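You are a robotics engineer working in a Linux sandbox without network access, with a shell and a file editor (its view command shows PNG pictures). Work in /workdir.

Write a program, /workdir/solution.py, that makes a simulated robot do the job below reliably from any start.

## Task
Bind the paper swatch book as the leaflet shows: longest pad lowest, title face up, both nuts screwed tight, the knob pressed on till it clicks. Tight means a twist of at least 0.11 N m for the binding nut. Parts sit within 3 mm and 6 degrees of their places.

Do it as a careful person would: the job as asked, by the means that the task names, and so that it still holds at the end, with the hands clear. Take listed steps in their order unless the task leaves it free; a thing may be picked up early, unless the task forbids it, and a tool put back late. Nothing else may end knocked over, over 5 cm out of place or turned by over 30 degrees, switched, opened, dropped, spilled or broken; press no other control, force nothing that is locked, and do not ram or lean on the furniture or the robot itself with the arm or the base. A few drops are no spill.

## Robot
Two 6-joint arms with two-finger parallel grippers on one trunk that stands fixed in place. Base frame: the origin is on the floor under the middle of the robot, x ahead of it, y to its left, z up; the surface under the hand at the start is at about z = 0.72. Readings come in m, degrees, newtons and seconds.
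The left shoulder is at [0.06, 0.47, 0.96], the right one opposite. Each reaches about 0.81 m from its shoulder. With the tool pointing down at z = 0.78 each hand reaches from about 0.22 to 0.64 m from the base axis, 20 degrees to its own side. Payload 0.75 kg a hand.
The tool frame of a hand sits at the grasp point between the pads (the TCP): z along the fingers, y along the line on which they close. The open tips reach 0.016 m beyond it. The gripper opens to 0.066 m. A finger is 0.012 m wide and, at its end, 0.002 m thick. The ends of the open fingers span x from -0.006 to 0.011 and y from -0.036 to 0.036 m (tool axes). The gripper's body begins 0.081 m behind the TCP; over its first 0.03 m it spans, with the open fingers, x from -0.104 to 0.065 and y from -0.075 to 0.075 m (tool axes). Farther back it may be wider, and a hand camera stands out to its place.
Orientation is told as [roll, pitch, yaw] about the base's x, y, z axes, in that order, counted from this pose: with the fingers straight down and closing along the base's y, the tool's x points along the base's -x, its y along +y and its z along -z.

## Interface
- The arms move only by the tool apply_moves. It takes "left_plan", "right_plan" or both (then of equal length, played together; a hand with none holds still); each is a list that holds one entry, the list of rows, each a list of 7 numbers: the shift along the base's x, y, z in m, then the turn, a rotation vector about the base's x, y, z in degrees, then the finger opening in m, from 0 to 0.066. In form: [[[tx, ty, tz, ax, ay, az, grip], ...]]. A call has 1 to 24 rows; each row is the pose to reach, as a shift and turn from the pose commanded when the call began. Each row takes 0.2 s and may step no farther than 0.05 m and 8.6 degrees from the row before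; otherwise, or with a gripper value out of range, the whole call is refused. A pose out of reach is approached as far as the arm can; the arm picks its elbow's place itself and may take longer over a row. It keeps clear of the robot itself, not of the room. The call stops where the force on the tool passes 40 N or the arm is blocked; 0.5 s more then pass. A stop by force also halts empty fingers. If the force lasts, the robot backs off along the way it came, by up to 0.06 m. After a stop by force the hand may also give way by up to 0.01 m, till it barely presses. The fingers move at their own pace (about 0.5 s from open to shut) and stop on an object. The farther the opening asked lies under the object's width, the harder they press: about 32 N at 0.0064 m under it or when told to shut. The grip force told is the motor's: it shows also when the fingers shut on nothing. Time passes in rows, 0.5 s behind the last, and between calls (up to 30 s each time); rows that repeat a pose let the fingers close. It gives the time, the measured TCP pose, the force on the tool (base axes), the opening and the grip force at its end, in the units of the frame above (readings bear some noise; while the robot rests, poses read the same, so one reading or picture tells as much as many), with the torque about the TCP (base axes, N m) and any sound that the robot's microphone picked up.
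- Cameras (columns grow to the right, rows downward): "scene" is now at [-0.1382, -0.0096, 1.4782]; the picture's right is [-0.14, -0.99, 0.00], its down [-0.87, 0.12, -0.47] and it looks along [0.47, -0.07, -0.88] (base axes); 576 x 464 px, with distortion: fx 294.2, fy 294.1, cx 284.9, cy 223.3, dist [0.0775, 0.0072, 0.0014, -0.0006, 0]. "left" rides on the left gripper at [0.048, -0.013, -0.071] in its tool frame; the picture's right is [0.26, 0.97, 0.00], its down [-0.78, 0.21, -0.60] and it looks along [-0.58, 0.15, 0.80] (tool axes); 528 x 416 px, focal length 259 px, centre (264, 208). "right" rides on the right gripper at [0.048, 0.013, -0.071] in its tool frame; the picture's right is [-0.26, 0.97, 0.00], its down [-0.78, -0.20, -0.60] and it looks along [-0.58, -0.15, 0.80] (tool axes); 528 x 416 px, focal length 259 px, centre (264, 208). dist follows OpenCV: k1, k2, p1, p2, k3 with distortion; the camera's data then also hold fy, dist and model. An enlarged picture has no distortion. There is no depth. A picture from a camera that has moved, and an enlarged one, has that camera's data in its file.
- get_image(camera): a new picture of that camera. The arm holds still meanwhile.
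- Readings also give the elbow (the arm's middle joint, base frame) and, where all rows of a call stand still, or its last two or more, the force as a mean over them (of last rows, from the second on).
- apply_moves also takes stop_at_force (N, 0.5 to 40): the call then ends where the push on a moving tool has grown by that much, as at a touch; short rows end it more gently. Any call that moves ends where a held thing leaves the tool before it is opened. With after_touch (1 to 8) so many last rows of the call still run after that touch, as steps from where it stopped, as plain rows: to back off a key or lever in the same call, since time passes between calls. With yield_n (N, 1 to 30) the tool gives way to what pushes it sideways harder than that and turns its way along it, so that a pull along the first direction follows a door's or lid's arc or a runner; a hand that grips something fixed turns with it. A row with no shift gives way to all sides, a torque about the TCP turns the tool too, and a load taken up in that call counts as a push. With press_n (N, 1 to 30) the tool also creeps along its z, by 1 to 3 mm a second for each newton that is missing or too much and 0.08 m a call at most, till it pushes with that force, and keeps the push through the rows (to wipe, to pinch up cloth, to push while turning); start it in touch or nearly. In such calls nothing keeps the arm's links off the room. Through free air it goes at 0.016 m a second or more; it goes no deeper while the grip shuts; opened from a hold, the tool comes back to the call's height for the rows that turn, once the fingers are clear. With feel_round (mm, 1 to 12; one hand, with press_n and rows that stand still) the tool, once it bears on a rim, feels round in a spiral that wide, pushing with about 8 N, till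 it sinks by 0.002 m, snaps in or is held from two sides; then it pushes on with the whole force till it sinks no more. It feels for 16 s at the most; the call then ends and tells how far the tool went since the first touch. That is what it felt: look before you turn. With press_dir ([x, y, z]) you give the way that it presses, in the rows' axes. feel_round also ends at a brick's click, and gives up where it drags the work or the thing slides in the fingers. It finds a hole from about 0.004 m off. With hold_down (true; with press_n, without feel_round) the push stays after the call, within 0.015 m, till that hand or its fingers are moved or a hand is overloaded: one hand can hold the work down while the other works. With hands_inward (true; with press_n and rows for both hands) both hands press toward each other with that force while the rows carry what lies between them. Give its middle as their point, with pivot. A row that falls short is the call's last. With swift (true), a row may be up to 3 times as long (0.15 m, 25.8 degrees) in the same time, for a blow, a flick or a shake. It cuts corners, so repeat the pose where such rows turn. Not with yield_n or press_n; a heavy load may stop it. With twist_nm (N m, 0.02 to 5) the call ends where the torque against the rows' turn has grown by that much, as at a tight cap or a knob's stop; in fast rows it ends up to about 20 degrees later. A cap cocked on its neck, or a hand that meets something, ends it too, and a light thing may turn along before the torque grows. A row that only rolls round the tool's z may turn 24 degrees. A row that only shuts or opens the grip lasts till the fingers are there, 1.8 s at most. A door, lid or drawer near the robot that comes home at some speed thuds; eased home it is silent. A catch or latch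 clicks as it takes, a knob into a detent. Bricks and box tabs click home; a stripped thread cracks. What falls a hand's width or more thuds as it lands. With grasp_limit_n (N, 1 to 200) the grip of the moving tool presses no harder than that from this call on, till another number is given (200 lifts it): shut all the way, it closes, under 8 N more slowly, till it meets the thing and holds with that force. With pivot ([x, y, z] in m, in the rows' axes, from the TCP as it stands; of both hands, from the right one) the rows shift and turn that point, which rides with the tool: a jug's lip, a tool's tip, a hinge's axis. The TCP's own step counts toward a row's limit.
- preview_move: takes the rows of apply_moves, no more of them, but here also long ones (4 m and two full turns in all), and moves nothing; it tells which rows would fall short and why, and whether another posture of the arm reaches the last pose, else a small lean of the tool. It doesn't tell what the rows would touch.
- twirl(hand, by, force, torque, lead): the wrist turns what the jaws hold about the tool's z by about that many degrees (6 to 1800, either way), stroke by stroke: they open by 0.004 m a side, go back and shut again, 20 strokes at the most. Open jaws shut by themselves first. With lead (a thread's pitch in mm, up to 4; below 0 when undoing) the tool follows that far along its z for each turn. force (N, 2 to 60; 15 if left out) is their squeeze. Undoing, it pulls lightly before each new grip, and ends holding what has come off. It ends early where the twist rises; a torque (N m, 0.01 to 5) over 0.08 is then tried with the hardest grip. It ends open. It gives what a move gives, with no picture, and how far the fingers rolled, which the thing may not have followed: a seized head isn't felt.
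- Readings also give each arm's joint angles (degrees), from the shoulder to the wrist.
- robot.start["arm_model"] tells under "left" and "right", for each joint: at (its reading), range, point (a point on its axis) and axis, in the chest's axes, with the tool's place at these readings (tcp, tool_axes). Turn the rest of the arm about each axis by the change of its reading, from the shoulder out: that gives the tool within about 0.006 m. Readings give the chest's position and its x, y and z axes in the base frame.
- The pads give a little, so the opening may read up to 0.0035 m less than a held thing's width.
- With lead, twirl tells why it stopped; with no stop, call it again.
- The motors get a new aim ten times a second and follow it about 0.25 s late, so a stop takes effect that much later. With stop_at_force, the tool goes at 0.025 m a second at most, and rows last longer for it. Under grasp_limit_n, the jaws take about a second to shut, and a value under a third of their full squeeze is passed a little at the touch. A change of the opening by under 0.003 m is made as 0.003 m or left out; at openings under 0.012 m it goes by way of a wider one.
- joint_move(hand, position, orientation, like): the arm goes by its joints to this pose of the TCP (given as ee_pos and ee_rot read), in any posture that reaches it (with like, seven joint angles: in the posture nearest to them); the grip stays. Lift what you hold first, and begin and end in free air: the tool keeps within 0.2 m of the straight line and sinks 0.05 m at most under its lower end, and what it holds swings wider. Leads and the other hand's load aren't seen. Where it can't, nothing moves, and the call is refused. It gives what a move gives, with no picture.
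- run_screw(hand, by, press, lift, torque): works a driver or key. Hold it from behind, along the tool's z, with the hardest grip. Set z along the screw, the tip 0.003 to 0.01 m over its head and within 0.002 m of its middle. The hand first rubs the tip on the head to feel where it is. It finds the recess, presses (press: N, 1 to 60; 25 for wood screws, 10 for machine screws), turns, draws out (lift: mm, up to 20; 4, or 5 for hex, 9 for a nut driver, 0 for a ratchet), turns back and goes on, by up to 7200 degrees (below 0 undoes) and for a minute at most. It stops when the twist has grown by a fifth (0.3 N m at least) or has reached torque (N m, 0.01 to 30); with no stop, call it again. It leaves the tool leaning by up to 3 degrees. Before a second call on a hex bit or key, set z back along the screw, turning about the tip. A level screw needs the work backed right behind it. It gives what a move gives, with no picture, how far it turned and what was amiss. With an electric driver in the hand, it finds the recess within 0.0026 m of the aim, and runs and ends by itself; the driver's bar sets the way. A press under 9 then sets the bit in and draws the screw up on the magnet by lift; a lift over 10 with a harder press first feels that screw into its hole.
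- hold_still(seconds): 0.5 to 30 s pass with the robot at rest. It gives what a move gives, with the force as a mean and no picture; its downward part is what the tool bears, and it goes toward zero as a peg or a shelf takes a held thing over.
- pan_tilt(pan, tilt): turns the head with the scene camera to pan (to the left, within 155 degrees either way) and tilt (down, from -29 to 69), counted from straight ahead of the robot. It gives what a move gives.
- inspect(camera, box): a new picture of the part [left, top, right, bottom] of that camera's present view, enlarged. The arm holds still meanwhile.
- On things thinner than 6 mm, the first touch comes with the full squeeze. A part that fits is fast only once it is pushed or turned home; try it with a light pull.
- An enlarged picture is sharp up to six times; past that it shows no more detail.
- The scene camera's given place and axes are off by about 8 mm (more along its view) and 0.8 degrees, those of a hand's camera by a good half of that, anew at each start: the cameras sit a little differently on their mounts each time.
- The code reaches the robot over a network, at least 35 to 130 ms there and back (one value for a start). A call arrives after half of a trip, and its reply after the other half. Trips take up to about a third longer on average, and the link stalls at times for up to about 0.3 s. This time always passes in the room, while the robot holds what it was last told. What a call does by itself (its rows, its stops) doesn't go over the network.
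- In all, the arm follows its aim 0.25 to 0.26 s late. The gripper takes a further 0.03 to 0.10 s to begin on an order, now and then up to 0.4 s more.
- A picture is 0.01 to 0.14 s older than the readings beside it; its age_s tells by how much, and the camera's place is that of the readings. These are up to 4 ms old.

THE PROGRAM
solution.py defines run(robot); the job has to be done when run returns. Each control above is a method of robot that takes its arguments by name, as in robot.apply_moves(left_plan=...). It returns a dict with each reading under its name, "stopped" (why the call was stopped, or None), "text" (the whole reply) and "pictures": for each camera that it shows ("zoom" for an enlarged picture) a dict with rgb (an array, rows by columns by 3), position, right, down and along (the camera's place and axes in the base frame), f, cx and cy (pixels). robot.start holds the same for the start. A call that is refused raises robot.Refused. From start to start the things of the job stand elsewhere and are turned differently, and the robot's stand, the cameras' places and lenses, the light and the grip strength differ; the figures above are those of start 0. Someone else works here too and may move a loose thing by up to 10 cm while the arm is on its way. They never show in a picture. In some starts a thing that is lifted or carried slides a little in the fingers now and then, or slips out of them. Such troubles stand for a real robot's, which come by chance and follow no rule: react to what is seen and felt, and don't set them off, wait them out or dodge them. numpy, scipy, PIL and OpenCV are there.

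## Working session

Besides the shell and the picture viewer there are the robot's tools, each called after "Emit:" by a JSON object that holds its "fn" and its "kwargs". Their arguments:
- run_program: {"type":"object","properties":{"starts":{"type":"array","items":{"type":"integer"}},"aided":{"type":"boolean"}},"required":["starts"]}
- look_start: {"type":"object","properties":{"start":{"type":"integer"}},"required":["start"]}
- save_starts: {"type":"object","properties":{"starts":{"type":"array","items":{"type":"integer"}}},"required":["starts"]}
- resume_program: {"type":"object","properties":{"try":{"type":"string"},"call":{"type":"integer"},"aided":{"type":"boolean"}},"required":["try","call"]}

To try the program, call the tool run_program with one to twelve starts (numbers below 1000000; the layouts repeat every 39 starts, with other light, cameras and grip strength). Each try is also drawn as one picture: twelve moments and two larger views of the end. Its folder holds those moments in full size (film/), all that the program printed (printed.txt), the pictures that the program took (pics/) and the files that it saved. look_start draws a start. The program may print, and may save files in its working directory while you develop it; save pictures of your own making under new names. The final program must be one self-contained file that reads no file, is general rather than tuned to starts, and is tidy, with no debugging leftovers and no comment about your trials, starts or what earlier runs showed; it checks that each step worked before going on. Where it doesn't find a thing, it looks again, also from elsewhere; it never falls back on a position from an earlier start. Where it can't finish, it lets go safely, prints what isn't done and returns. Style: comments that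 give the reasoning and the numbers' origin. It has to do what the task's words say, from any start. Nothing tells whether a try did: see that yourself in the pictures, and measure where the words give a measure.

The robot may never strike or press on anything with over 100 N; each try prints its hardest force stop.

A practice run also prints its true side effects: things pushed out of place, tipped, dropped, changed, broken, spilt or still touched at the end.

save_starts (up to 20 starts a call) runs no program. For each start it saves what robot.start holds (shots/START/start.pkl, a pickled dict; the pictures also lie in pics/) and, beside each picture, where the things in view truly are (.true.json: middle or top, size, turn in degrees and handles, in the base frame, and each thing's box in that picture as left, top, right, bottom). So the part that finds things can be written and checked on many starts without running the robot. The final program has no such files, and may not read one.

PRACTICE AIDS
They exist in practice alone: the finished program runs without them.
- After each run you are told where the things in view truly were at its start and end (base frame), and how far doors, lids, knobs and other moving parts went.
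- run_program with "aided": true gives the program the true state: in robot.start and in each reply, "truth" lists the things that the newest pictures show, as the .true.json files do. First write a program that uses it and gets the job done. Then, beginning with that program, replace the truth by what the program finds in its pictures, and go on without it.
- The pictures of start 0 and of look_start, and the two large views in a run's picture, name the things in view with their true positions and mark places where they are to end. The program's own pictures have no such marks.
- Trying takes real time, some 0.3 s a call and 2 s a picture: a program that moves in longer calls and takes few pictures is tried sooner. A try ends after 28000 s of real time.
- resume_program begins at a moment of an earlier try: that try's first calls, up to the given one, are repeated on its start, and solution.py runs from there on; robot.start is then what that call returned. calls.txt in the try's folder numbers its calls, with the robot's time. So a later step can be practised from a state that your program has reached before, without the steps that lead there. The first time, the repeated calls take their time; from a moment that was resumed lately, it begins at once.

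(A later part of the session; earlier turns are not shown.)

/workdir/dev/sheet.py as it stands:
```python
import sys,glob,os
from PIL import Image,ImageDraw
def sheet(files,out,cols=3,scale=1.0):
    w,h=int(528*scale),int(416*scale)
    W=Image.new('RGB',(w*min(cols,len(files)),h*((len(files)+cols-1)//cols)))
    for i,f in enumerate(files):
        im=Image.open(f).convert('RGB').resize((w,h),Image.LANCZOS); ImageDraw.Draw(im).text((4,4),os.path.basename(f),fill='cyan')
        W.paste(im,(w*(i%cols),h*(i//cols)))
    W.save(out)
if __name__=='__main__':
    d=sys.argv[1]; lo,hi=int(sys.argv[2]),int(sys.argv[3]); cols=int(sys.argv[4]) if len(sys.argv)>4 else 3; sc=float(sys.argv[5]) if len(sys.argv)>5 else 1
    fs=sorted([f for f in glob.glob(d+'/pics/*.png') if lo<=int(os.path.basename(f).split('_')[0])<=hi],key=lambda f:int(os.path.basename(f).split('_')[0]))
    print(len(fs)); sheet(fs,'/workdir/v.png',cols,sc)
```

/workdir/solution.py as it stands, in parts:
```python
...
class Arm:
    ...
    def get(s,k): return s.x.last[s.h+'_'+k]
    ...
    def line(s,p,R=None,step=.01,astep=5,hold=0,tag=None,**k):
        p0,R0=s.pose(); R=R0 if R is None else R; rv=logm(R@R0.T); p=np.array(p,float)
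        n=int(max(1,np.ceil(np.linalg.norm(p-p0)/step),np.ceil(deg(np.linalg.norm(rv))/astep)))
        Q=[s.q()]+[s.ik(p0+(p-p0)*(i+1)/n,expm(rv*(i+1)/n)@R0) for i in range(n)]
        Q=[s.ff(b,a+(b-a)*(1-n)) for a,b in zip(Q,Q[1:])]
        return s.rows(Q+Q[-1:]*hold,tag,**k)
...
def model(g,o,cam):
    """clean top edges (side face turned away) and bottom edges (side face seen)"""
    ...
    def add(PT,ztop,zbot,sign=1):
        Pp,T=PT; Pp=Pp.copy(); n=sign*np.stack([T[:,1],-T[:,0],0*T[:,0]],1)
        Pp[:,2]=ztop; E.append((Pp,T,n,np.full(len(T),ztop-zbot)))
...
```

```bash
cd /workdir
mkdir -p src; cat > src/a_head.py <<'E'
"""Bind the paper swatch book.

The hand cameras survey the kit, and the same pictures calibrate both arms. The right hand then
threads the pads (longest first), the front cover and the spine strip onto the posts, screws both
nuts tight and presses the knob on. What it cannot reach is first ferried to a free spot.
Lengths are in m and angles in radians unless a name or a comment says otherwise.
"""
import itertools

import cv2
import numpy as np
from scipy.ndimage import gaussian_filter1d, maximum_filter
from scipy.optimize import least_squares
from scipy.spatial.transform import Rotation

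MM = 0.001
DEG = np.pi / 180
UP = np.array([0.0, 0.0, 1.0])

# The kit's sizes, measured in hand camera pictures. Where the parts lie is always looked up.
WIDTH = 52 * MM                          # of every sheet
HEAD = 12 * MM                           # from the holes to the sheet's near end
HOLE_Y, HOLE_R = 15 * MM, 3.05 * MM
SHEETS = [("%d mm pad" % n, n * MM, 4 * MM) for n in range(142, 77, -8)] + [
    ("front cover", 68 * MM, 3 * MM), ("spine strip", 24 * MM, 3 * MM)]   # in the leaflet's order
BACK_LENGTH, BACK_TOP = 172 * MM, 8 * MM
POST_TOP, PIN_TOP, PIN_X = 57 * MM, 16 * MM, -148 * MM
JIG_X, JIG_HALF, JIG_TOP = -74 * MM, (98.2 * MM, 38.6 * MM), 4.5 * MM
BOARD_X, BOARD_HALF, BOARD_THICK = -54 * MM, (150 * MM, 370 * MM), 9 * MM
RISER_TOP = 10 * MM
TABLE_Z = 0.72                           # from the task; the survey refines it
# Round parts as (radius, height) from the foot upward.
NUT = MM * np.array([(7.9, 0), (7.9, 13)])
KNOB_NECK = MM * np.array([(7.4, 0), (7.4, 9.5)])
KNOB_HEAD = MM * np.array([(7.4, 9.5), (8.5, 11.3), (9, 13.3), (8.8, 15.2), (8, 16.4), (6, 17)])
NUT_BORE = 3.3 * MM

# The gripper, from the task's figures and the fingers' outline in the hand cameras.
TIP = 16 * MM                            # from the TCP to the fingertips
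TIP_HALF = 6.5 * MM                      # half of a fingertip's width
OPEN = 66 * MM
DOWN = np.diag([-1.0, 1.0, -1.0])        # the tool's axes at roll = pitch = yaw = 0


class Trouble(Exception):
    """A step did not work out; the text tells what was seen or felt."""


# ---------------------------------------------------------------------------------- geometry

def rot_x(a):
    return np.array([[1, 0, 0], [0, np.cos(a), -np.sin(a)], [0, np.sin(a), np.cos(a)]])


def rot_y(a):
    return np.array([[np.cos(a), 0, np.sin(a)], [0, 1, 0], [-np.sin(a), 0, np.cos(a)]])


def rot_z(a):
    return np.array([[np.cos(a), -np.sin(a), 0], [np.sin(a), np.cos(a), 0], [0, 0, 1]])


def rot(vector):
    return cv2.Rodrigues(np.asarray(vector, float))[0]


def rotvec(matrix):
    return Rotation.from_matrix(matrix).as_rotvec()


def unit(v):
    return v / np.maximum(np.linalg.norm(v, axis=-1, keepdims=True), 1e-12)


class Pose:
    """A rigid motion. `a @ b` chains two of them, `a(points)` moves points."""

    def __init__(self, p=(0, 0, 0), R=np.eye(3)):
        self.p, self.R = np.array(p, float), R

    def __matmul__(self, other):
        return Pose(self(other.p), self.R @ other.R)

    def __call__(self, points):
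        return np.asarray(points) @ self.R.T + self.p

    def inv(self):
        return Pose(-self.p @ self.R, self.R.T)

    def shifted(self, by):
        return Pose(self.p + by, self.R)

    def raised(self, by):
        return self.shifted(by * UP)

    @property
    def yaw(self):
        return np.arctan2(self.R[1, 0], self.R[0, 0])

    @property
    def tilt(self):
        return np.arccos(np.clip(self.R[2, 2], -1, 1))


def flat(x, y, z, yaw=0.0):
    return Pose((x, y, z), rot_z(yaw))


def hand_pose(tips, heading, lean, camera_ahead=True):
    """The tool with its fingertips at `tips`, leaning so that it points toward `heading`.

    The fingers close level and across the heading. With the camera ahead, a lean of about 30
    degrees lets it look straight down on what the fingers hold.
    """
    R = rot_z(heading) @ rot_y(-lean) @ rot_z(np.pi * camera_ahead) @ DOWN
    return Pose(np.asarray(tips) - TIP * R[:, 2], R)


def tips_of(tool):
    return tool((0, 0, TIP))


def finger_points(opening, side, depths):
    """Corners of a finger's cross-sections at these depths behind its tip (tool frame)."""
    return np.array([(x, side * (opening / 2 + y), TIP - d) for d in depths
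                     for x in (-6 * MM, 7.5 * MM + 0.27 * d) for y in (0, 2 * MM + 0.42 * d)])

E
cat > src/b_arm.py <<'E'

# -------------------------------------------------------------------------------------- arms

class Chain:
    """Closed-form kinematics of an arm: waist, shoulder, elbow and a spherical wrist."""
    JOINTS = [0, 1, 3, 4, 5, 6]          # the third of the seven readings is a fixed joint
    FLANGE = rot_y(-np.pi / 2) @ DOWN

    def __init__(self, model, chest):
        points = np.array(model["point"]) + chest
        upper = points[3] - points[1]
        self.shoulder = points[1]
        self.mirror = np.sign(model["axis"][0][2])       # the left arm's roll joints count back
        self.upper = np.linalg.norm(upper)
        self.crook = np.arccos(upper[2] / self.upper) - model["at"][1] * DEG
        self.fore = np.linalg.norm(points[5] - points[3])
        self.hand = np.linalg.norm(model["tcp"] + chest - points[5])
        self.range = np.array(model["range"])[self.JOINTS] * DEG

    def forward(self, q):
        waist = rot_z(self.mirror * q[0])
        fore = waist @ rot_y(q[1] + q[2] - np.pi / 2)
        R = fore @ rot_x(self.mirror * q[3]) @ rot_y(q[4]) @ rot_x(self.mirror * q[5]) @ self.FLANGE
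        elbow = self.shoulder + self.upper * (waist @ rot_y(q[1] + self.crook))[:, 2]
        return Pose(elbow + self.fore * fore[:, 0] + self.hand * R[:, 2], R)

    def wrist(self, tool):
        return tool.p - self.hand * tool.R[:, 2] - self.shoulder

    def inverse(self, tool):
        """The elbow-up joint angles for this pose; of a stretched arm if it is too far."""
        w = self.wrist(tool)
        d = min(np.linalg.norm(w), self.upper + self.fore - 1e-6)
        waist = np.arctan2(w[1], w[0])
        pitch = (np.arccos(unit(w)[2])
                 - np.arccos((self.upper ** 2 + d * d - self.fore ** 2) / (2 * self.upper * d)))
        bend = np.arccos((d * d - self.upper ** 2 - self.fore ** 2) / (2 * self.upper * self.fore))
        M = (rot_z(waist) @ rot_y(pitch + bend - np.pi / 2)).T @ tool.R @ self.FLANGE.T
        return np.array([self.mirror * waist, pitch - self.crook, bend + self.crook,
                         self.mirror * np.arctan2(M[1, 0], -M[2, 0]), np.arccos(np.clip(M[0, 0], -1, 1)),
                         self.mirror * np.arctan2(M[0, 1], M[0, 2])])


class Arm:
    """One arm, moved in true coordinates.

    Two errors are made up for. The readings are off by an offset in each joint, and the camera
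    sits off its told place: `calibration` holds both. And each soft joint rests behind its
    command, by one lag after moving up and by another after moving down: `lag` learns these.
    """

    def __init__(self, robot, name):
        self.robot, self.name = robot, name
        self.chain = Chain(robot.start["arm_model"][name], np.array(robot.start["chest position"]))
        self.side = -self.chain.mirror                   # +1 for the left arm
        self.calibration = np.zeros(12)                  # joint offsets, camera turn, camera shift
        self.lag = DEG * np.array([[-0.25, -1.6, -0.95, -0.2, -0.2, -0.38],      # typical values
                                   [0.25, -0.35, -0.05, 0.1, 0.05, 0.36]])
        self.opening = OPEN
        self.take_readings(robot.start)
        self.command = self.q
        picture = robot.start["pictures"][name]
        u, _, v = np.linalg.svd(np.array([picture[k] for k in ("right", "down", "along")]).T)
        self.told_mount = self.chain.forward(self.q).inv() @ Pose(picture["position"], u @ v)

    def take_readings(self, reply):
        self.reply = reply
        R = Rotation.from_euler("xyz", self.reading("ee_rot"), degrees=True).as_matrix() @ DOWN
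        self.q = self.chain.inverse(Pose(self.reading("ee_pos"), R))
        return reply

    def reading(self, key):
        return self.reply[self.name + "_" + key]

    def tool_at(self, q):
        return self.chain.forward(q + self.calibration[:6])

    @property
    def tool(self):
        return self.tool_at(self.q)

    @property
    def mount(self):
        return Pose(self.told_mount.p + self.calibration[9:], rot(self.calibration[6:9]) @ self.told_mount.R)

    def joints_for(self, tool):
        return self.chain.inverse(tool) - self.calibration[:6]

    def reaches(self, tool):
        """Within the joints' ranges, with room for the lag, and clear of both singular postures."""
        q = self.joints_for(tool)
        margin = DEG * np.array([3, 2, 0, 50, 3, 2.5])
        return bool(np.all(q > self.chain.range[:, 0] + margin) and np.all(q < self.chain.range[:, 1] - margin)
                    and q[2] - self.chain.crook > 20 * DEG and q[4] > 7 * DEG)

    def aim(self, q, coming_from):
        """The command under which the joints come to rest at q."""
        way = np.clip((q - coming_from) / (0.1 * DEG), -1, 1)
        return q + self.lag.mean(0) + way * (self.lag[1] - self.lag[0]) / 2

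    def go(self, tool, free=True):
        """Move by the joints. In `free` air the move also tells how far each joint lags."""
        before, command = self.q, self.aim(self.joints_for(tool), self.q)
        pose = self.chain.forward(command)
        self.take_readings(self.robot.joint_move(
            hand=self.name, position=pose.p.tolist(), like=np.insert(command / DEG, 2, 0).tolist(),
            orientation=Rotation.from_matrix(pose.R @ DOWN).as_euler("xyz", degrees=True).tolist()))
        self.command = command
        if free and not self.reply["stopped"]:
            for lag, moved in zip(self.lag, (self.q < before - 0.15 * DEG, self.q > before + 0.15 * DEG)):
                # The two wrist rolls stand in for each other, so their lags cannot be told apart.
                lag += moved * [0.25, 0.5, 0.3, 0, 0.15, 0] * np.clip(command - self.q - lag, -DEG, DEG)
        return self.reply

    def settle(self, tool, across=0.6 * MM, height=0.8 * MM, tries=8):
        """Repeat a move, which scatters by about 0.5 mm, till the fingertips are where they should be."""
        for attempt in range(tries):
            self.go(tool)
            miss = tips_of(self.tool) - tips_of(tool)
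            slack = 1 + 0.15 * attempt
            if np.linalg.norm(miss[:2]) < across * slack and abs(miss[2]) < height * slack:
                break

    def play(self, commands, **options):
        """Send joint commands as rows. Rows count from the last command, so that is kept track of."""
        for first in range(0, len(commands), 24):
            start, rows = self.chain.forward(self.command), []
            for self.command in commands[first:first + 24]:
                pose = self.chain.forward(self.command)
                rows.append([*(pose.p - start.p), *(rotvec(pose.R @ start.R.T) / DEG), self.opening])
            self.take_readings(self.robot.apply_moves(**{self.name + "_plan": [np.array(rows).tolist()]}, **options))
            if self.reply["stopped"]:
                self.command = self.q
                break
        return self.reply

    def follow(self, tools, **options):
        path = [self.q] + [self.joints_for(tool) for tool in tools]
        return self.play([self.aim(b, b + (a - b) * len(tools)) for a, b in zip(path, path[1:])], **options)

    def slide(self, by, step=10 * MM):
        """Shift the tool along a straight line."""
        tool, n = self.tool, int(np.ceil(np.linalg.norm(by) / step))
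        return self.follow([tool.shifted(np.asarray(by) * (i + 1) / n) for i in range(n)])

    def fingers(self, opening, limit=200):
        """Open or shut the fingers; gives the opening that they reach."""
        self.opening = opening
        self.play([self.command] * 2, grasp_limit_n=limit)
        return self.reading("grip_width")

    def look(self, at=None, zoom=1.0):
        """A picture, enlarged round the point `at` if asked."""
        if zoom == 1:
            return View(self, self.robot.get_image(camera=self.name)["pictures"][self.name])
        whole = View(self, self.robot.start["pictures"][self.name])
        half = whole.size / zoom / 2
        middle = np.clip(whole.project(at), half, whole.size - half)
        box = np.r_[middle - half, middle + half].astype(int).tolist()
        return View(self, self.robot.inspect(camera=self.name, box=box)["pictures"]["zoom"])

E
cat > src/z_dev.py <<'E'

import pickle, traceback
class Logger:
    def __init__(s, robot):
        s.r = robot; s.start = robot.start; s.Refused = robot.Refused; s.log = [dict(fn='start', reply=robot.start)]
    def __getattr__(s, fn):
        def call(**k):
            try: r = getattr(s.r, fn)(**k)
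            except s.Refused as e:
                s.log.append(dict(fn=fn, k=k, reply={}, refused=str(e))); raise
            s.log.append(dict(fn=fn, k=k, reply=r)); return r
        return call
    def save(s):
        for e in s.log:
            r = e['reply'] = dict(e['reply'])
            r['pictures'] = {n: dict(p, rgb=cv2.imencode('.png', p['rgb'])[1]) for n, p in r.get('pictures', {}).items() if n != 'scene'}
        pickle.dump(s.log, open('log.pkl', 'wb'))
_run = run
def run(robot):
    global LOG
    LOG = Logger(robot)
    try: _run(LOG)
    finally: LOG.save()
E
cat > dev/e9.py <<'E'
class View:
    def __init__(s,*a): pass
SURVEY = [(0.36, 0.32, 0.90, 0, 0, False), (0.42, 0.16, 0.90, 25, 12, False), (0.36, 0.30, 0.90, 100, 0, False),
          (0.38, 0.15, 0.90, 0, 18, True), (0.42, 0.22, 0.81, 0, 10, True), (0.53, 0.14, 0.89, 10, 30, True), (0.56, 0.36, 0.89, -8, 28, True), (0.40, 0.38, 0.90, -15, 18, True)]
def run(robot):
    arms=[Arm(robot,h) for h in('left','right')]
    for a in arms: a.go(hand_pose((.3,.4*a.side,.93),0,0,False))
    for a in arms:
        for x,y,z,h,l,c in SURVEY:
            t=hand_pose((x,y*a.side,z),-h*a.side*DEG,l*DEG,c)
            if not a.reaches(t): print('no',x,y,a.joints_for(t)/DEG); continue
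            a.go(t); a.look()
        a.go(hand_pose((.3,.4*a.side,.93),0,0,False))
E
cat src/a_head.py src/b_arm.py dev/e9.py src/z_dev.py > solution.py
```

```text
(no output)
```

Emit:
{"fn": "run_program", "kwargs": {"starts": [20], "aided": true}}

```text
start 20: the program ran to its end; ended at 34 s after 36 calls; force stops 0; side effects: none; picture: runs/017_start20/film.png
truly, at the start (base frame, m): swatch pad middle [0.391, 0.197, 0.741], turned -90.0 degrees; swatch pad middle [0.387, -0.159, 0.741], turned -90.0 degrees; swatch pad middle [0.383, -0.335, 0.741], turned -90.0 degrees; swatch pad middle [0.379, 0.285, 0.741], turned -90.0 degrees; swatch pad middle [0.375, 0.109, 0.741], turned -90.0 degrees; swatch pad middle [0.371, -0.247, 0.741], turned -90.0 degrees; swatch pad middle [0.553, 0.285, 0.741], turned -90.0 degrees; swatch pad middle [0.557, 0.109, 0.741], turned -90.0 degrees; swatch pad middle [0.561, -0.247, 0.741], turned -90.0 degrees; front cover middle [0.566, -0.159, 0.74], turned -90.0 degrees; spine strip middle [0.57, 0.197, 0.74], turned -90.0 degrees; binding nut middle [0.45, -0.079, 0.735], turned 150.0 degrees; binding nut middle [0.553, 0.039, 0.735], turned -134.0 degrees; pull knob middle [0.521, -0.076, 0.737], turned -100.0 degrees; posted back cover middle [0.44, -0.025, 0.758], turned -90.0 degrees; swatch kit board middle [0.46, -0.025, 0.729], turned -90.0 degrees
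truly, at the end (base frame, m): swatch pad middle [0.391, 0.197, 0.741], turned -90.0 degrees; swatch pad middle [0.387, -0.159, 0.741], turned -90.0 degrees; swatch pad middle [0.383, -0.335, 0.741], turned -90.0 degrees; swatch pad middle [0.379, 0.285, 0.741], turned -90.0 degrees; swatch pad middle [0.375, 0.109, 0.741], turned -90.0 degrees; swatch pad middle [0.371, -0.247, 0.741], turned -90.0 degrees; swatch pad middle [0.553, 0.285, 0.741], turned -90.0 degrees; swatch pad middle [0.557, 0.109, 0.741], turned -90.0 degrees; swatch pad middle [0.561, -0.247, 0.741], turned -90.0 degrees; front cover middle [0.566, -0.159, 0.74], turned -90.0 degrees; spine strip middle [0.57, 0.197, 0.74], turned -90.0 degrees; binding nut middle [0.45, -0.079, 0.735], turned 150.0 degrees; binding nut middle [0.553, 0.039, 0.735], turned -134.0 degrees; pull knob middle [0.521, -0.076, 0.737], turned -100.0 degrees; round stamp middle [0.51, -0.72, 0.736], turned -90.0 degrees; folded blue t-shirt middle [0.34, -0.797, 0.751], turned -89.0 degrees
```

```bash
cd /workdir; python3 dev/sheet.py runs/017_start20 1 90 4 0.8; python3 - <<'E'
import json,glob,numpy as np
for s in range(39):
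    import pickle
    T={}
    for f in glob.glob(f'shots/{s}/**/*.true.json',recursive=True):
        J=json.load(open(f)); J=J['things'] if isinstance(J,dict) else J
        for t in J: T[(t['name'],tuple(t['centre']))]=t
    lf=[t for t in T.values() if 'leaflet' in t['name']]
    sm=[t['centre'][:2] for t in T.values() if t['name'] in('binding nut','pull knob')]
    far=[c for c in sm if c[0]>.6]
    if far: print(s,[(t['centre'],t['size'],t['yaw']) for t in lf],far)
E
```

```text
16
4 [] [[0.633, -0.105]]
5 [] [[0.65, -0.186]]
10 [] [[0.614, -0.121]]
13 [] [[0.659, -0.206]]
14 [] [[0.614, -0.192]]
15 [] [[0.602, -0.081]]
17 [] [[0.612, -0.105], [0.605, 0.066], [0.61, -0.164]]
22 [] [[0.679, -0.139]]
23 [] [[0.636, -0.395]]
26 [] [[0.645, 0.239]]
28 [] [[0.637, -0.22]]
30 [([0.819, 0.065, 0.853], [0.42, 0.193, 0.265], -90.0)] [[0.626, -0.257]]
31 [] [[0.629, -0.047]]
32 [] [[0.624, -0.083]]
33 [] [[0.628, -0.325]]
34 [] [[0.646, -0.218]]
35 [] [[0.644, -0.261]]
36 [] [[0.657, 0.1]]
37 [] [[0.629, -0.266]]
```

View /workdir/v.png

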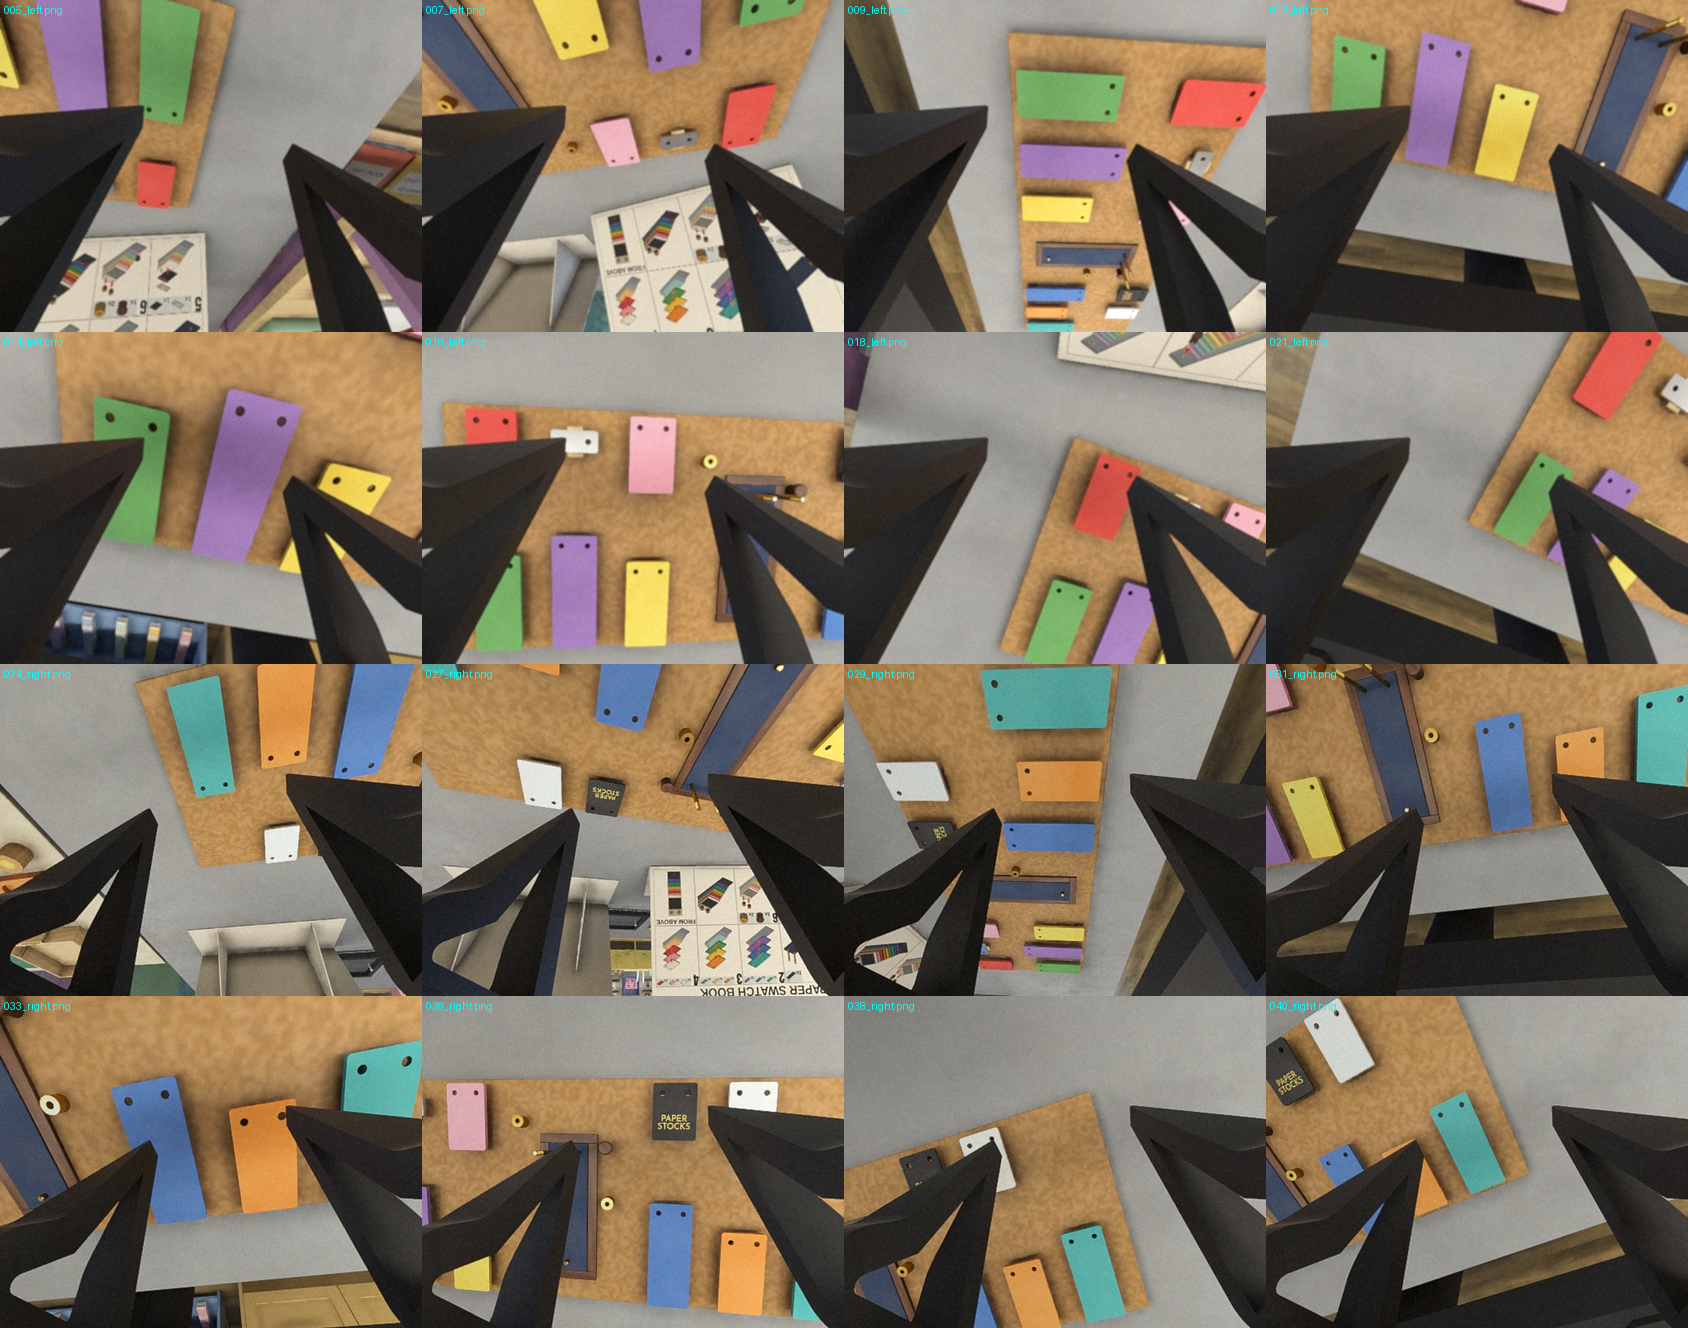

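```bash
cd /workdir; cat > src/c_vision.py <<'E'

# ------------------------------------------------------------------------ outlines of the parts
# An outline is a function of the camera's place in the part's frame. It gives points on the edges
# that show from there, and the edges' directions. A sheet's frame and the book's have their origin
# between the holes, at the underside, with x toward the near end; a round part's is at its foot.

def join(*edges):
    return np.vstack([e[0] for e in edges]), np.vstack([e[1] for e in edges])


def line(a, b, step=3 * MM):
    a, b = np.array(a), np.array(b)
    n = max(2, int(np.linalg.norm(b - a) / step))
    return a + np.linspace(0, 1, n)[:, None] * (b - a), np.tile(unit(b - a), (n, 1))


def circle(x, y, z, r, n=16):
    a = np.arange(n) * 2 * np.pi / n
    return np.c_[x + r * np.cos(a), y + r * np.sin(a), np.full(n, z)], np.c_[-np.sin(a), np.cos(a), 0 * a]


def slab(eye, x0, x1, half, top, bottom):
    """The sides of a slab, without its rounded corners: the lower edge where the side shows."""
    c = 4 * MM
    sides = [line((x0 + c, y, z), (x1 - c, y, z)) for y in (-half, half)
             for z in [bottom if eye[1] / y > 1 else top]]
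    ends = [line((x, c - half, z), (x, half - c, z)) for x, shows in ((x0, eye[0] < x0), (x1, eye[0] > x1))
            for z in [bottom if shows else top]]
    return sides + ends


def silhouette(eye, profile, x=0.0, y=0.0, step=1.5 * MM):
    """The outline of a convex round body: the hull of its circles as seen from the eye."""
    points = np.vstack([circle(x, y, z, r, 48)[0] for r, z in profile])
    hull = points[cv2.convexHull(np.float32((points - eye)[:, :2] / (points - eye)[:, 2:]), returnPoints=False)[:, 0]]
    hull = np.vstack([hull, hull[0]])
    length = np.r_[0, np.cumsum(np.linalg.norm(np.diff(hull, axis=0), axis=1))]
    at = np.arange(0, length[-1], step)
    here, ahead, behind = (np.transpose([np.interp(at + d, length, c, period=length[-1]) for c in hull.T])
                           for d in (0, step / 3, -step / 3))
    return here, unit(ahead - behind)


def sheet_outline(length, thick):
    def outline(eye):
        return join(*slab(eye, HEAD - length, HEAD, WIDTH / 2, thick, 0),
                    *(circle(0, y, thick, HOLE_R) for y in (-HOLE_Y, HOLE_Y)))
    return outline


def back_outline(eye):
    return join(*slab(eye, HEAD - BACK_LENGTH, HEAD, WIDTH / 2, BACK_TOP, BACK_TOP),
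                *slab(eye, JIG_X - JIG_HALF[0], JIG_X + JIG_HALF[0], JIG_HALF[1], JIG_TOP, 0))


def stud_outline(eye, x, y, top, radius, length):
    """The upper `length` of a post or of the pin; both end in a chamfer of 1 mm."""
    points, ways = silhouette(eye, [(radius, top - length), (radius, top - MM), (radius - MM, top)], x, y, 0.6 * MM)
    keep = points[:, 2] > top - length + 0.1 * MM
    return join((points[keep], ways[keep]), circle(x, y, top, radius - MM))


def posts_outline(eye):
    return join(*(stud_outline(eye, 0, y, POST_TOP, 2.55 * MM, 6 * MM) for y in (-HOLE_Y, HOLE_Y)))


def pin_outline(eye):
    return stud_outline(eye, PIN_X, 0, PIN_TOP, 2.8 * MM, PIN_TOP - BACK_TOP)


def nut_outline(eye):
    return join(silhouette(eye, NUT), circle(0, 0, NUT[-1, 1], NUT_BORE, 24))


def knob_outline(eye):
    head, (points, ways) = silhouette(eye, KNOB_HEAD, step=MM), silhouette(eye, KNOB_NECK, step=MM)
    # Of the neck only that shows which the head does not cover.
    level = KNOB_HEAD[2]
    crossing = points + (eye - points) * ((level[1] - points[:, 2]) / (eye[2] - points[:, 2]))[:, None]
    shows = np.linalg.norm(crossing[:, :2], axis=1) > level[0] + 0.5 * MM
    return join(head, (points[shows], ways[shows]))


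# ------------------------------------------------------------------------------------ pictures

class View:
    """A hand camera's picture. Its pose follows the arm's calibration, also a later one."""

    def __init__(self, arm, picture):
        self.arm, self.q, self.rgb = arm, arm.q, picture["rgb"]
        self.f, self.centre = picture["f"], np.array([picture["cx"], picture["cy"]])
        self.size = np.array(self.rgb.shape[1::-1])
        self.zoom = self.f / arm.robot.start["pictures"][arm.name]["f"]
        self.opening = arm.reading("grip_width")
        # The square root evens out the grain, and the edges' strength in light and shade.
        self.tones = cv2.GaussianBlur(np.sqrt(self.rgb.astype(np.float32) + 4), (0, 0), 0.7)

    @property
    def camera(self):
        return self.arm.tool_at(self.q) @ self.arm.mount

    def pixels(self, in_camera):
        return self.centre + self.f * in_camera[..., :2] / np.maximum(in_camera[..., 2:], 5 * MM)

    def project(self, points):
        return self.pixels(self.camera.inv()(points))

    def clear(self, pixels, margin=1.0 * MM):
        """Which pixels lie in the picture and beside the fingers."""
        mask = np.ones(self.rgb.shape[:2], np.uint8)
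        for side in (-1, 1):
            corners = finger_points(self.opening, side, (0, 66 * MM))
            corners = np.vstack([corners, corners[4:] + (-25 * MM, side * 6 * MM, 0)])   # its base bulges
            hull = cv2.convexHull(np.int32(self.pixels(self.arm.mount.inv()(corners))))
            cv2.fillConvexPoly(mask, hull, 0)
            cv2.polylines(mask, [hull], True, 0, 1 + int(2 * margin * self.f / 0.1))
        return self.sample(mask, pixels, cv2.INTER_NEAREST) > 0

    @staticmethod
    def sample(image, pixels, how=cv2.INTER_LINEAR):
        at = np.float32(np.clip(pixels, -9999, 9999) - 0.5).reshape(len(pixels), -1, 2)
        return cv2.remap(image, at, None, how).reshape(pixels.shape[:-1] + image.shape[2:])

    def edges(self, pose, outline, reach):
        """Look across the outline, up to `reach` to either side, for the edges in the picture.

        Gives the outline's points in view, the pixels found, their normals and which are real.
        """
        to_camera = self.camera.inv() @ pose
        points, ways = outline(to_camera.inv().p)
        pixels = self.pixels(to_camera(points))
        keep = self.clear(pixels) & np.all((pixels > 5) & (pixels < self.size - 5), axis=1)
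        points, pixels = points[keep], pixels[keep]
        if not keep.any():
            return points, pixels, pixels, np.zeros(0, bool)
        along = unit(self.pixels(to_camera(points + 0.1 * MM * ways[keep])) - pixels)
        normal = along[:, ::-1] * (1, -1)
        reach = max(1.5, reach * self.f / np.median(to_camera(points)[:, 2]))
        steps = np.arange(-reach - 2, reach + 2, 0.5)
        across = pixels[:, None] + steps[:, None] * normal[:, None]
        profile = sum(self.sample(self.tones, across + k * along[:, None]) for k in (-1, 0, 1)) / 3
        slope = 2 * np.linalg.norm(gaussian_filter1d(profile, 1.2 * self.zoom ** 0.4, axis=1, order=1), axis=2)
        peaks = slope[:, 1:-1] * (slope[:, 1:-1] >= np.maximum(slope[:, :-2], slope[:, 2:]))
        best = np.argmax(np.sqrt(peaks) * np.exp(-0.7 * (steps[1:-1] / reach) ** 2), axis=1)
        rows = np.arange(len(points))
        low, top, high = (slope[rows, best + k] for k in range(3))
        offset = steps[best + 1] + 0.25 * (low - high) / np.minimum(low - 2 * top + high, -1e-6)
        real = peaks[rows, best] > 0.16 / self.zoom ** 0.3           # grain and cork stay under this
        return points, pixels + np.clip(offset, -reach - 2, reach + 2)[:, None] * normal, normal, real


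def misses(view, pose, points, pixels, normal):
    """How far the found edges lie from the outline, in pixels of the plain picture."""
    return np.sum((view.project(pose(points)) - pixels) * normal, axis=1) / view.zoom ** 0.6


def support(views, pose, outline):
    """The share of the outline in view that lies on edges, and the share that is in view."""
    on_edge = in_view = 0
    for view in views:
        points, pixels, normal, real = view.edges(pose, outline, 0.5 * MM)
        on_edge += np.sum(real & (np.abs(misses(view, pose, points, pixels, normal)) < 0.9))
        in_view += len(points)
    return on_edge / max(in_view, 1), in_view / len(outline(pose.inv()(views[0].camera.p))[0]) / len(views)


def fit(views, pose, outline, doubt, reach=3 * MM):
    """Move the outline onto the edges in the views, searching less widely in each round.

    `doubt` tells how far the pose may be off: a shift along the base's axes, then a turn about them.
    """
    start, change, doubt = pose, np.zeros(6), np.maximum(doubt, 1e-7)
    for search in np.geomspace(reach, 0.4 * MM, 5):
        found = [(view, *view.edges(pose, outline, search)) for view in views]
        for _ in range(3):
            H, b = np.diag(1 / doubt ** 2), -change / doubt ** 2
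            for view, points, pixels, normal, real in found:
                if not real.any():
                    continue
                camera, world = view.camera, pose(points)
                local = camera.inv()(world)
                per_mm = view.f / local[:, 2] / view.zoom ** 0.6
                shift = per_mm[:, None] * np.c_[normal, -np.sum(normal * local[:, :2], 1) / local[:, 2]] @ camera.R.T
                J = np.c_[shift, np.cross(world - pose.p, shift)]
                miss = misses(view, pose, points, pixels, normal)
                # Edges are good to about half a pixel; the far-off ones belong to something else.
                weight = real / 0.5 ** 2 / (1 + (miss / np.maximum(0.5, per_mm * search / 3)) ** 2)
                H, b = H + J.T * weight @ J, b - J.T * weight @ miss
            change = change + np.linalg.solve(H, b)
            pose = Pose(start.p + change[:3], rot(change[3:]) @ start.R)
    return pose


def doubt_of(across, height, yaw=0.0, tilt=0.0):
    return np.array([across, across, height, tilt, tilt, yaw])


class Plan:
    """The views redrawn from straight above, for things at height z, in 1 mm pixels.

    `field` holds each pixel's edge direction as a doubled angle, which is the same for a step up
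    and a step down; weak edges count less. Edges at other heights blur out between the views.
    """
    CORNER, SHAPE = np.array([0.16, -0.68]), (620, 1260)             # all that the arms can reach

    def __init__(self, views, z):
        self.z = z
        grid = self.place(np.stack(np.mgrid[:self.SHAPE[0], :self.SHAPE[1]], -1))
        self.field, self.weight = np.zeros(self.SHAPE, np.complex64), np.zeros(self.SHAPE, np.float32)
        for view in views:
            pixels, rays = view.project(grid), grid - view.camera.p
            steep = np.float32(-unit(rays)[..., 2])
            seen = cv2.erode(np.uint8(view.clear(pixels, 4 * MM) & (steep > 0.55)), np.ones((5, 5)))
            tones = cv2.GaussianBlur(view.sample(view.tones, pixels), (0, 0), 0.5)
            slope = (cv2.Sobel(tones, cv2.CV_32F, 0, 1) + 1j * cv2.Sobel(tones, cv2.CV_32F, 1, 0)) / 8
            weight = seen * steep ** 4
            self.field += weight * np.sum(slope ** 2, 2) / (np.sum(np.abs(slope) ** 2, 2) + 0.25 ** 2)
            self.weight += weight
        self.field /= self.weight + 0.02

    def place(self, cells):
        xy = self.CORNER + np.asarray(cells) * MM
        return np.concatenate([xy, np.full(xy.shape[:-1] + (1,), self.z)], -1)

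    def match(self, points, ways):
        """For each place, how well the edges there agree with this outline (1 at best)."""
        size = int(np.abs(points[:, :2]).max() / MM) + 2
        kernel = np.zeros((2 * size + 1,) * 2, np.complex64)
        np.add.at(kernel, tuple(np.int32(np.round(points[:, :2] / MM)).T + size), -(ways[:, 0] + 1j * ways[:, 1]) ** 2)
        kernel /= len(points)
        return sum(cv2.filter2D(np.ascontiguousarray(part(self.field)), -1, np.ascontiguousarray(part(kernel)))
                   for part in (np.real, np.imag))

    def peaks(self, score, least):
        """Where the score has its peaks, best first."""
        cells = np.argwhere((score == maximum_filter(score, 9)) & (score > least))
        cells = cells[np.all((cells > 1) & (cells < np.array(self.SHAPE) - 2), axis=1)]
        cells = cells[np.argsort(-score[tuple(cells.T)])]
        slopes = [(score[tuple((cells + d).T)], score[tuple((cells - d).T)]) for d in ((1, 0), (0, 1))]
        fine = [(a - b) / 2 / np.maximum(2 * score[tuple(cells.T)] - a - b, 1e-6) for a, b in slopes]
        return self.place(cells + np.transpose(fine))

    def rings(self, radius, least):
        return self.peaks(self.match(*circle(0, 0, 0, radius, 64)), least)

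    def hole_pairs(self, least):
        holes = self.rings(HOLE_R, least)[:80]
        return [(a, b) for a, b in itertools.combinations(holes, 2)
                if abs(np.linalg.norm(a - b) - 2 * HOLE_Y) < 3.5 * MM]

E
cat > dev/e9.py <<'E'
SURVEY = [(0.34, 0.32, 0.90, 0, 0, False), (0.36, 0.28, 0.88, 100, 0, False), (0.37, 0.08, 0.91, 5, 18, True),
          (0.42, 0.20, 0.82, 0, 10, True), (0.48, 0.10, 0.90, 12, 30, True), (0.58, 0.22, 0.89, 8, 32, True), (0.47, 0.26, 0.92, 0, 28, True), (0.52, 0.40, 0.90, -8, 28, True), (0.37, 0.36, 0.91, -12, 15, True)]
def run(robot):
    arms=[Arm(robot,h) for h in('left','right')]
    for a in arms: a.go(hand_pose((.3,.4*a.side,.93),0,0,False))
    for a in arms:
        for x,y,z,h,l,c in SURVEY:
            t=hand_pose((x,y*a.side,z),-h*a.side*DEG,l*DEG,c)
            if not a.reaches(t): print('no',x,y,a.joints_for(t)/DEG); continue
            a.go(t); a.look()
        a.go(hand_pose((.3,.4*a.side,.93),0,0,False))
E
cat src/a_head.py src/b_arm.py src/c_vision.py dev/e9.py src/z_dev.py > solution.py
```

```text
(no output)
```

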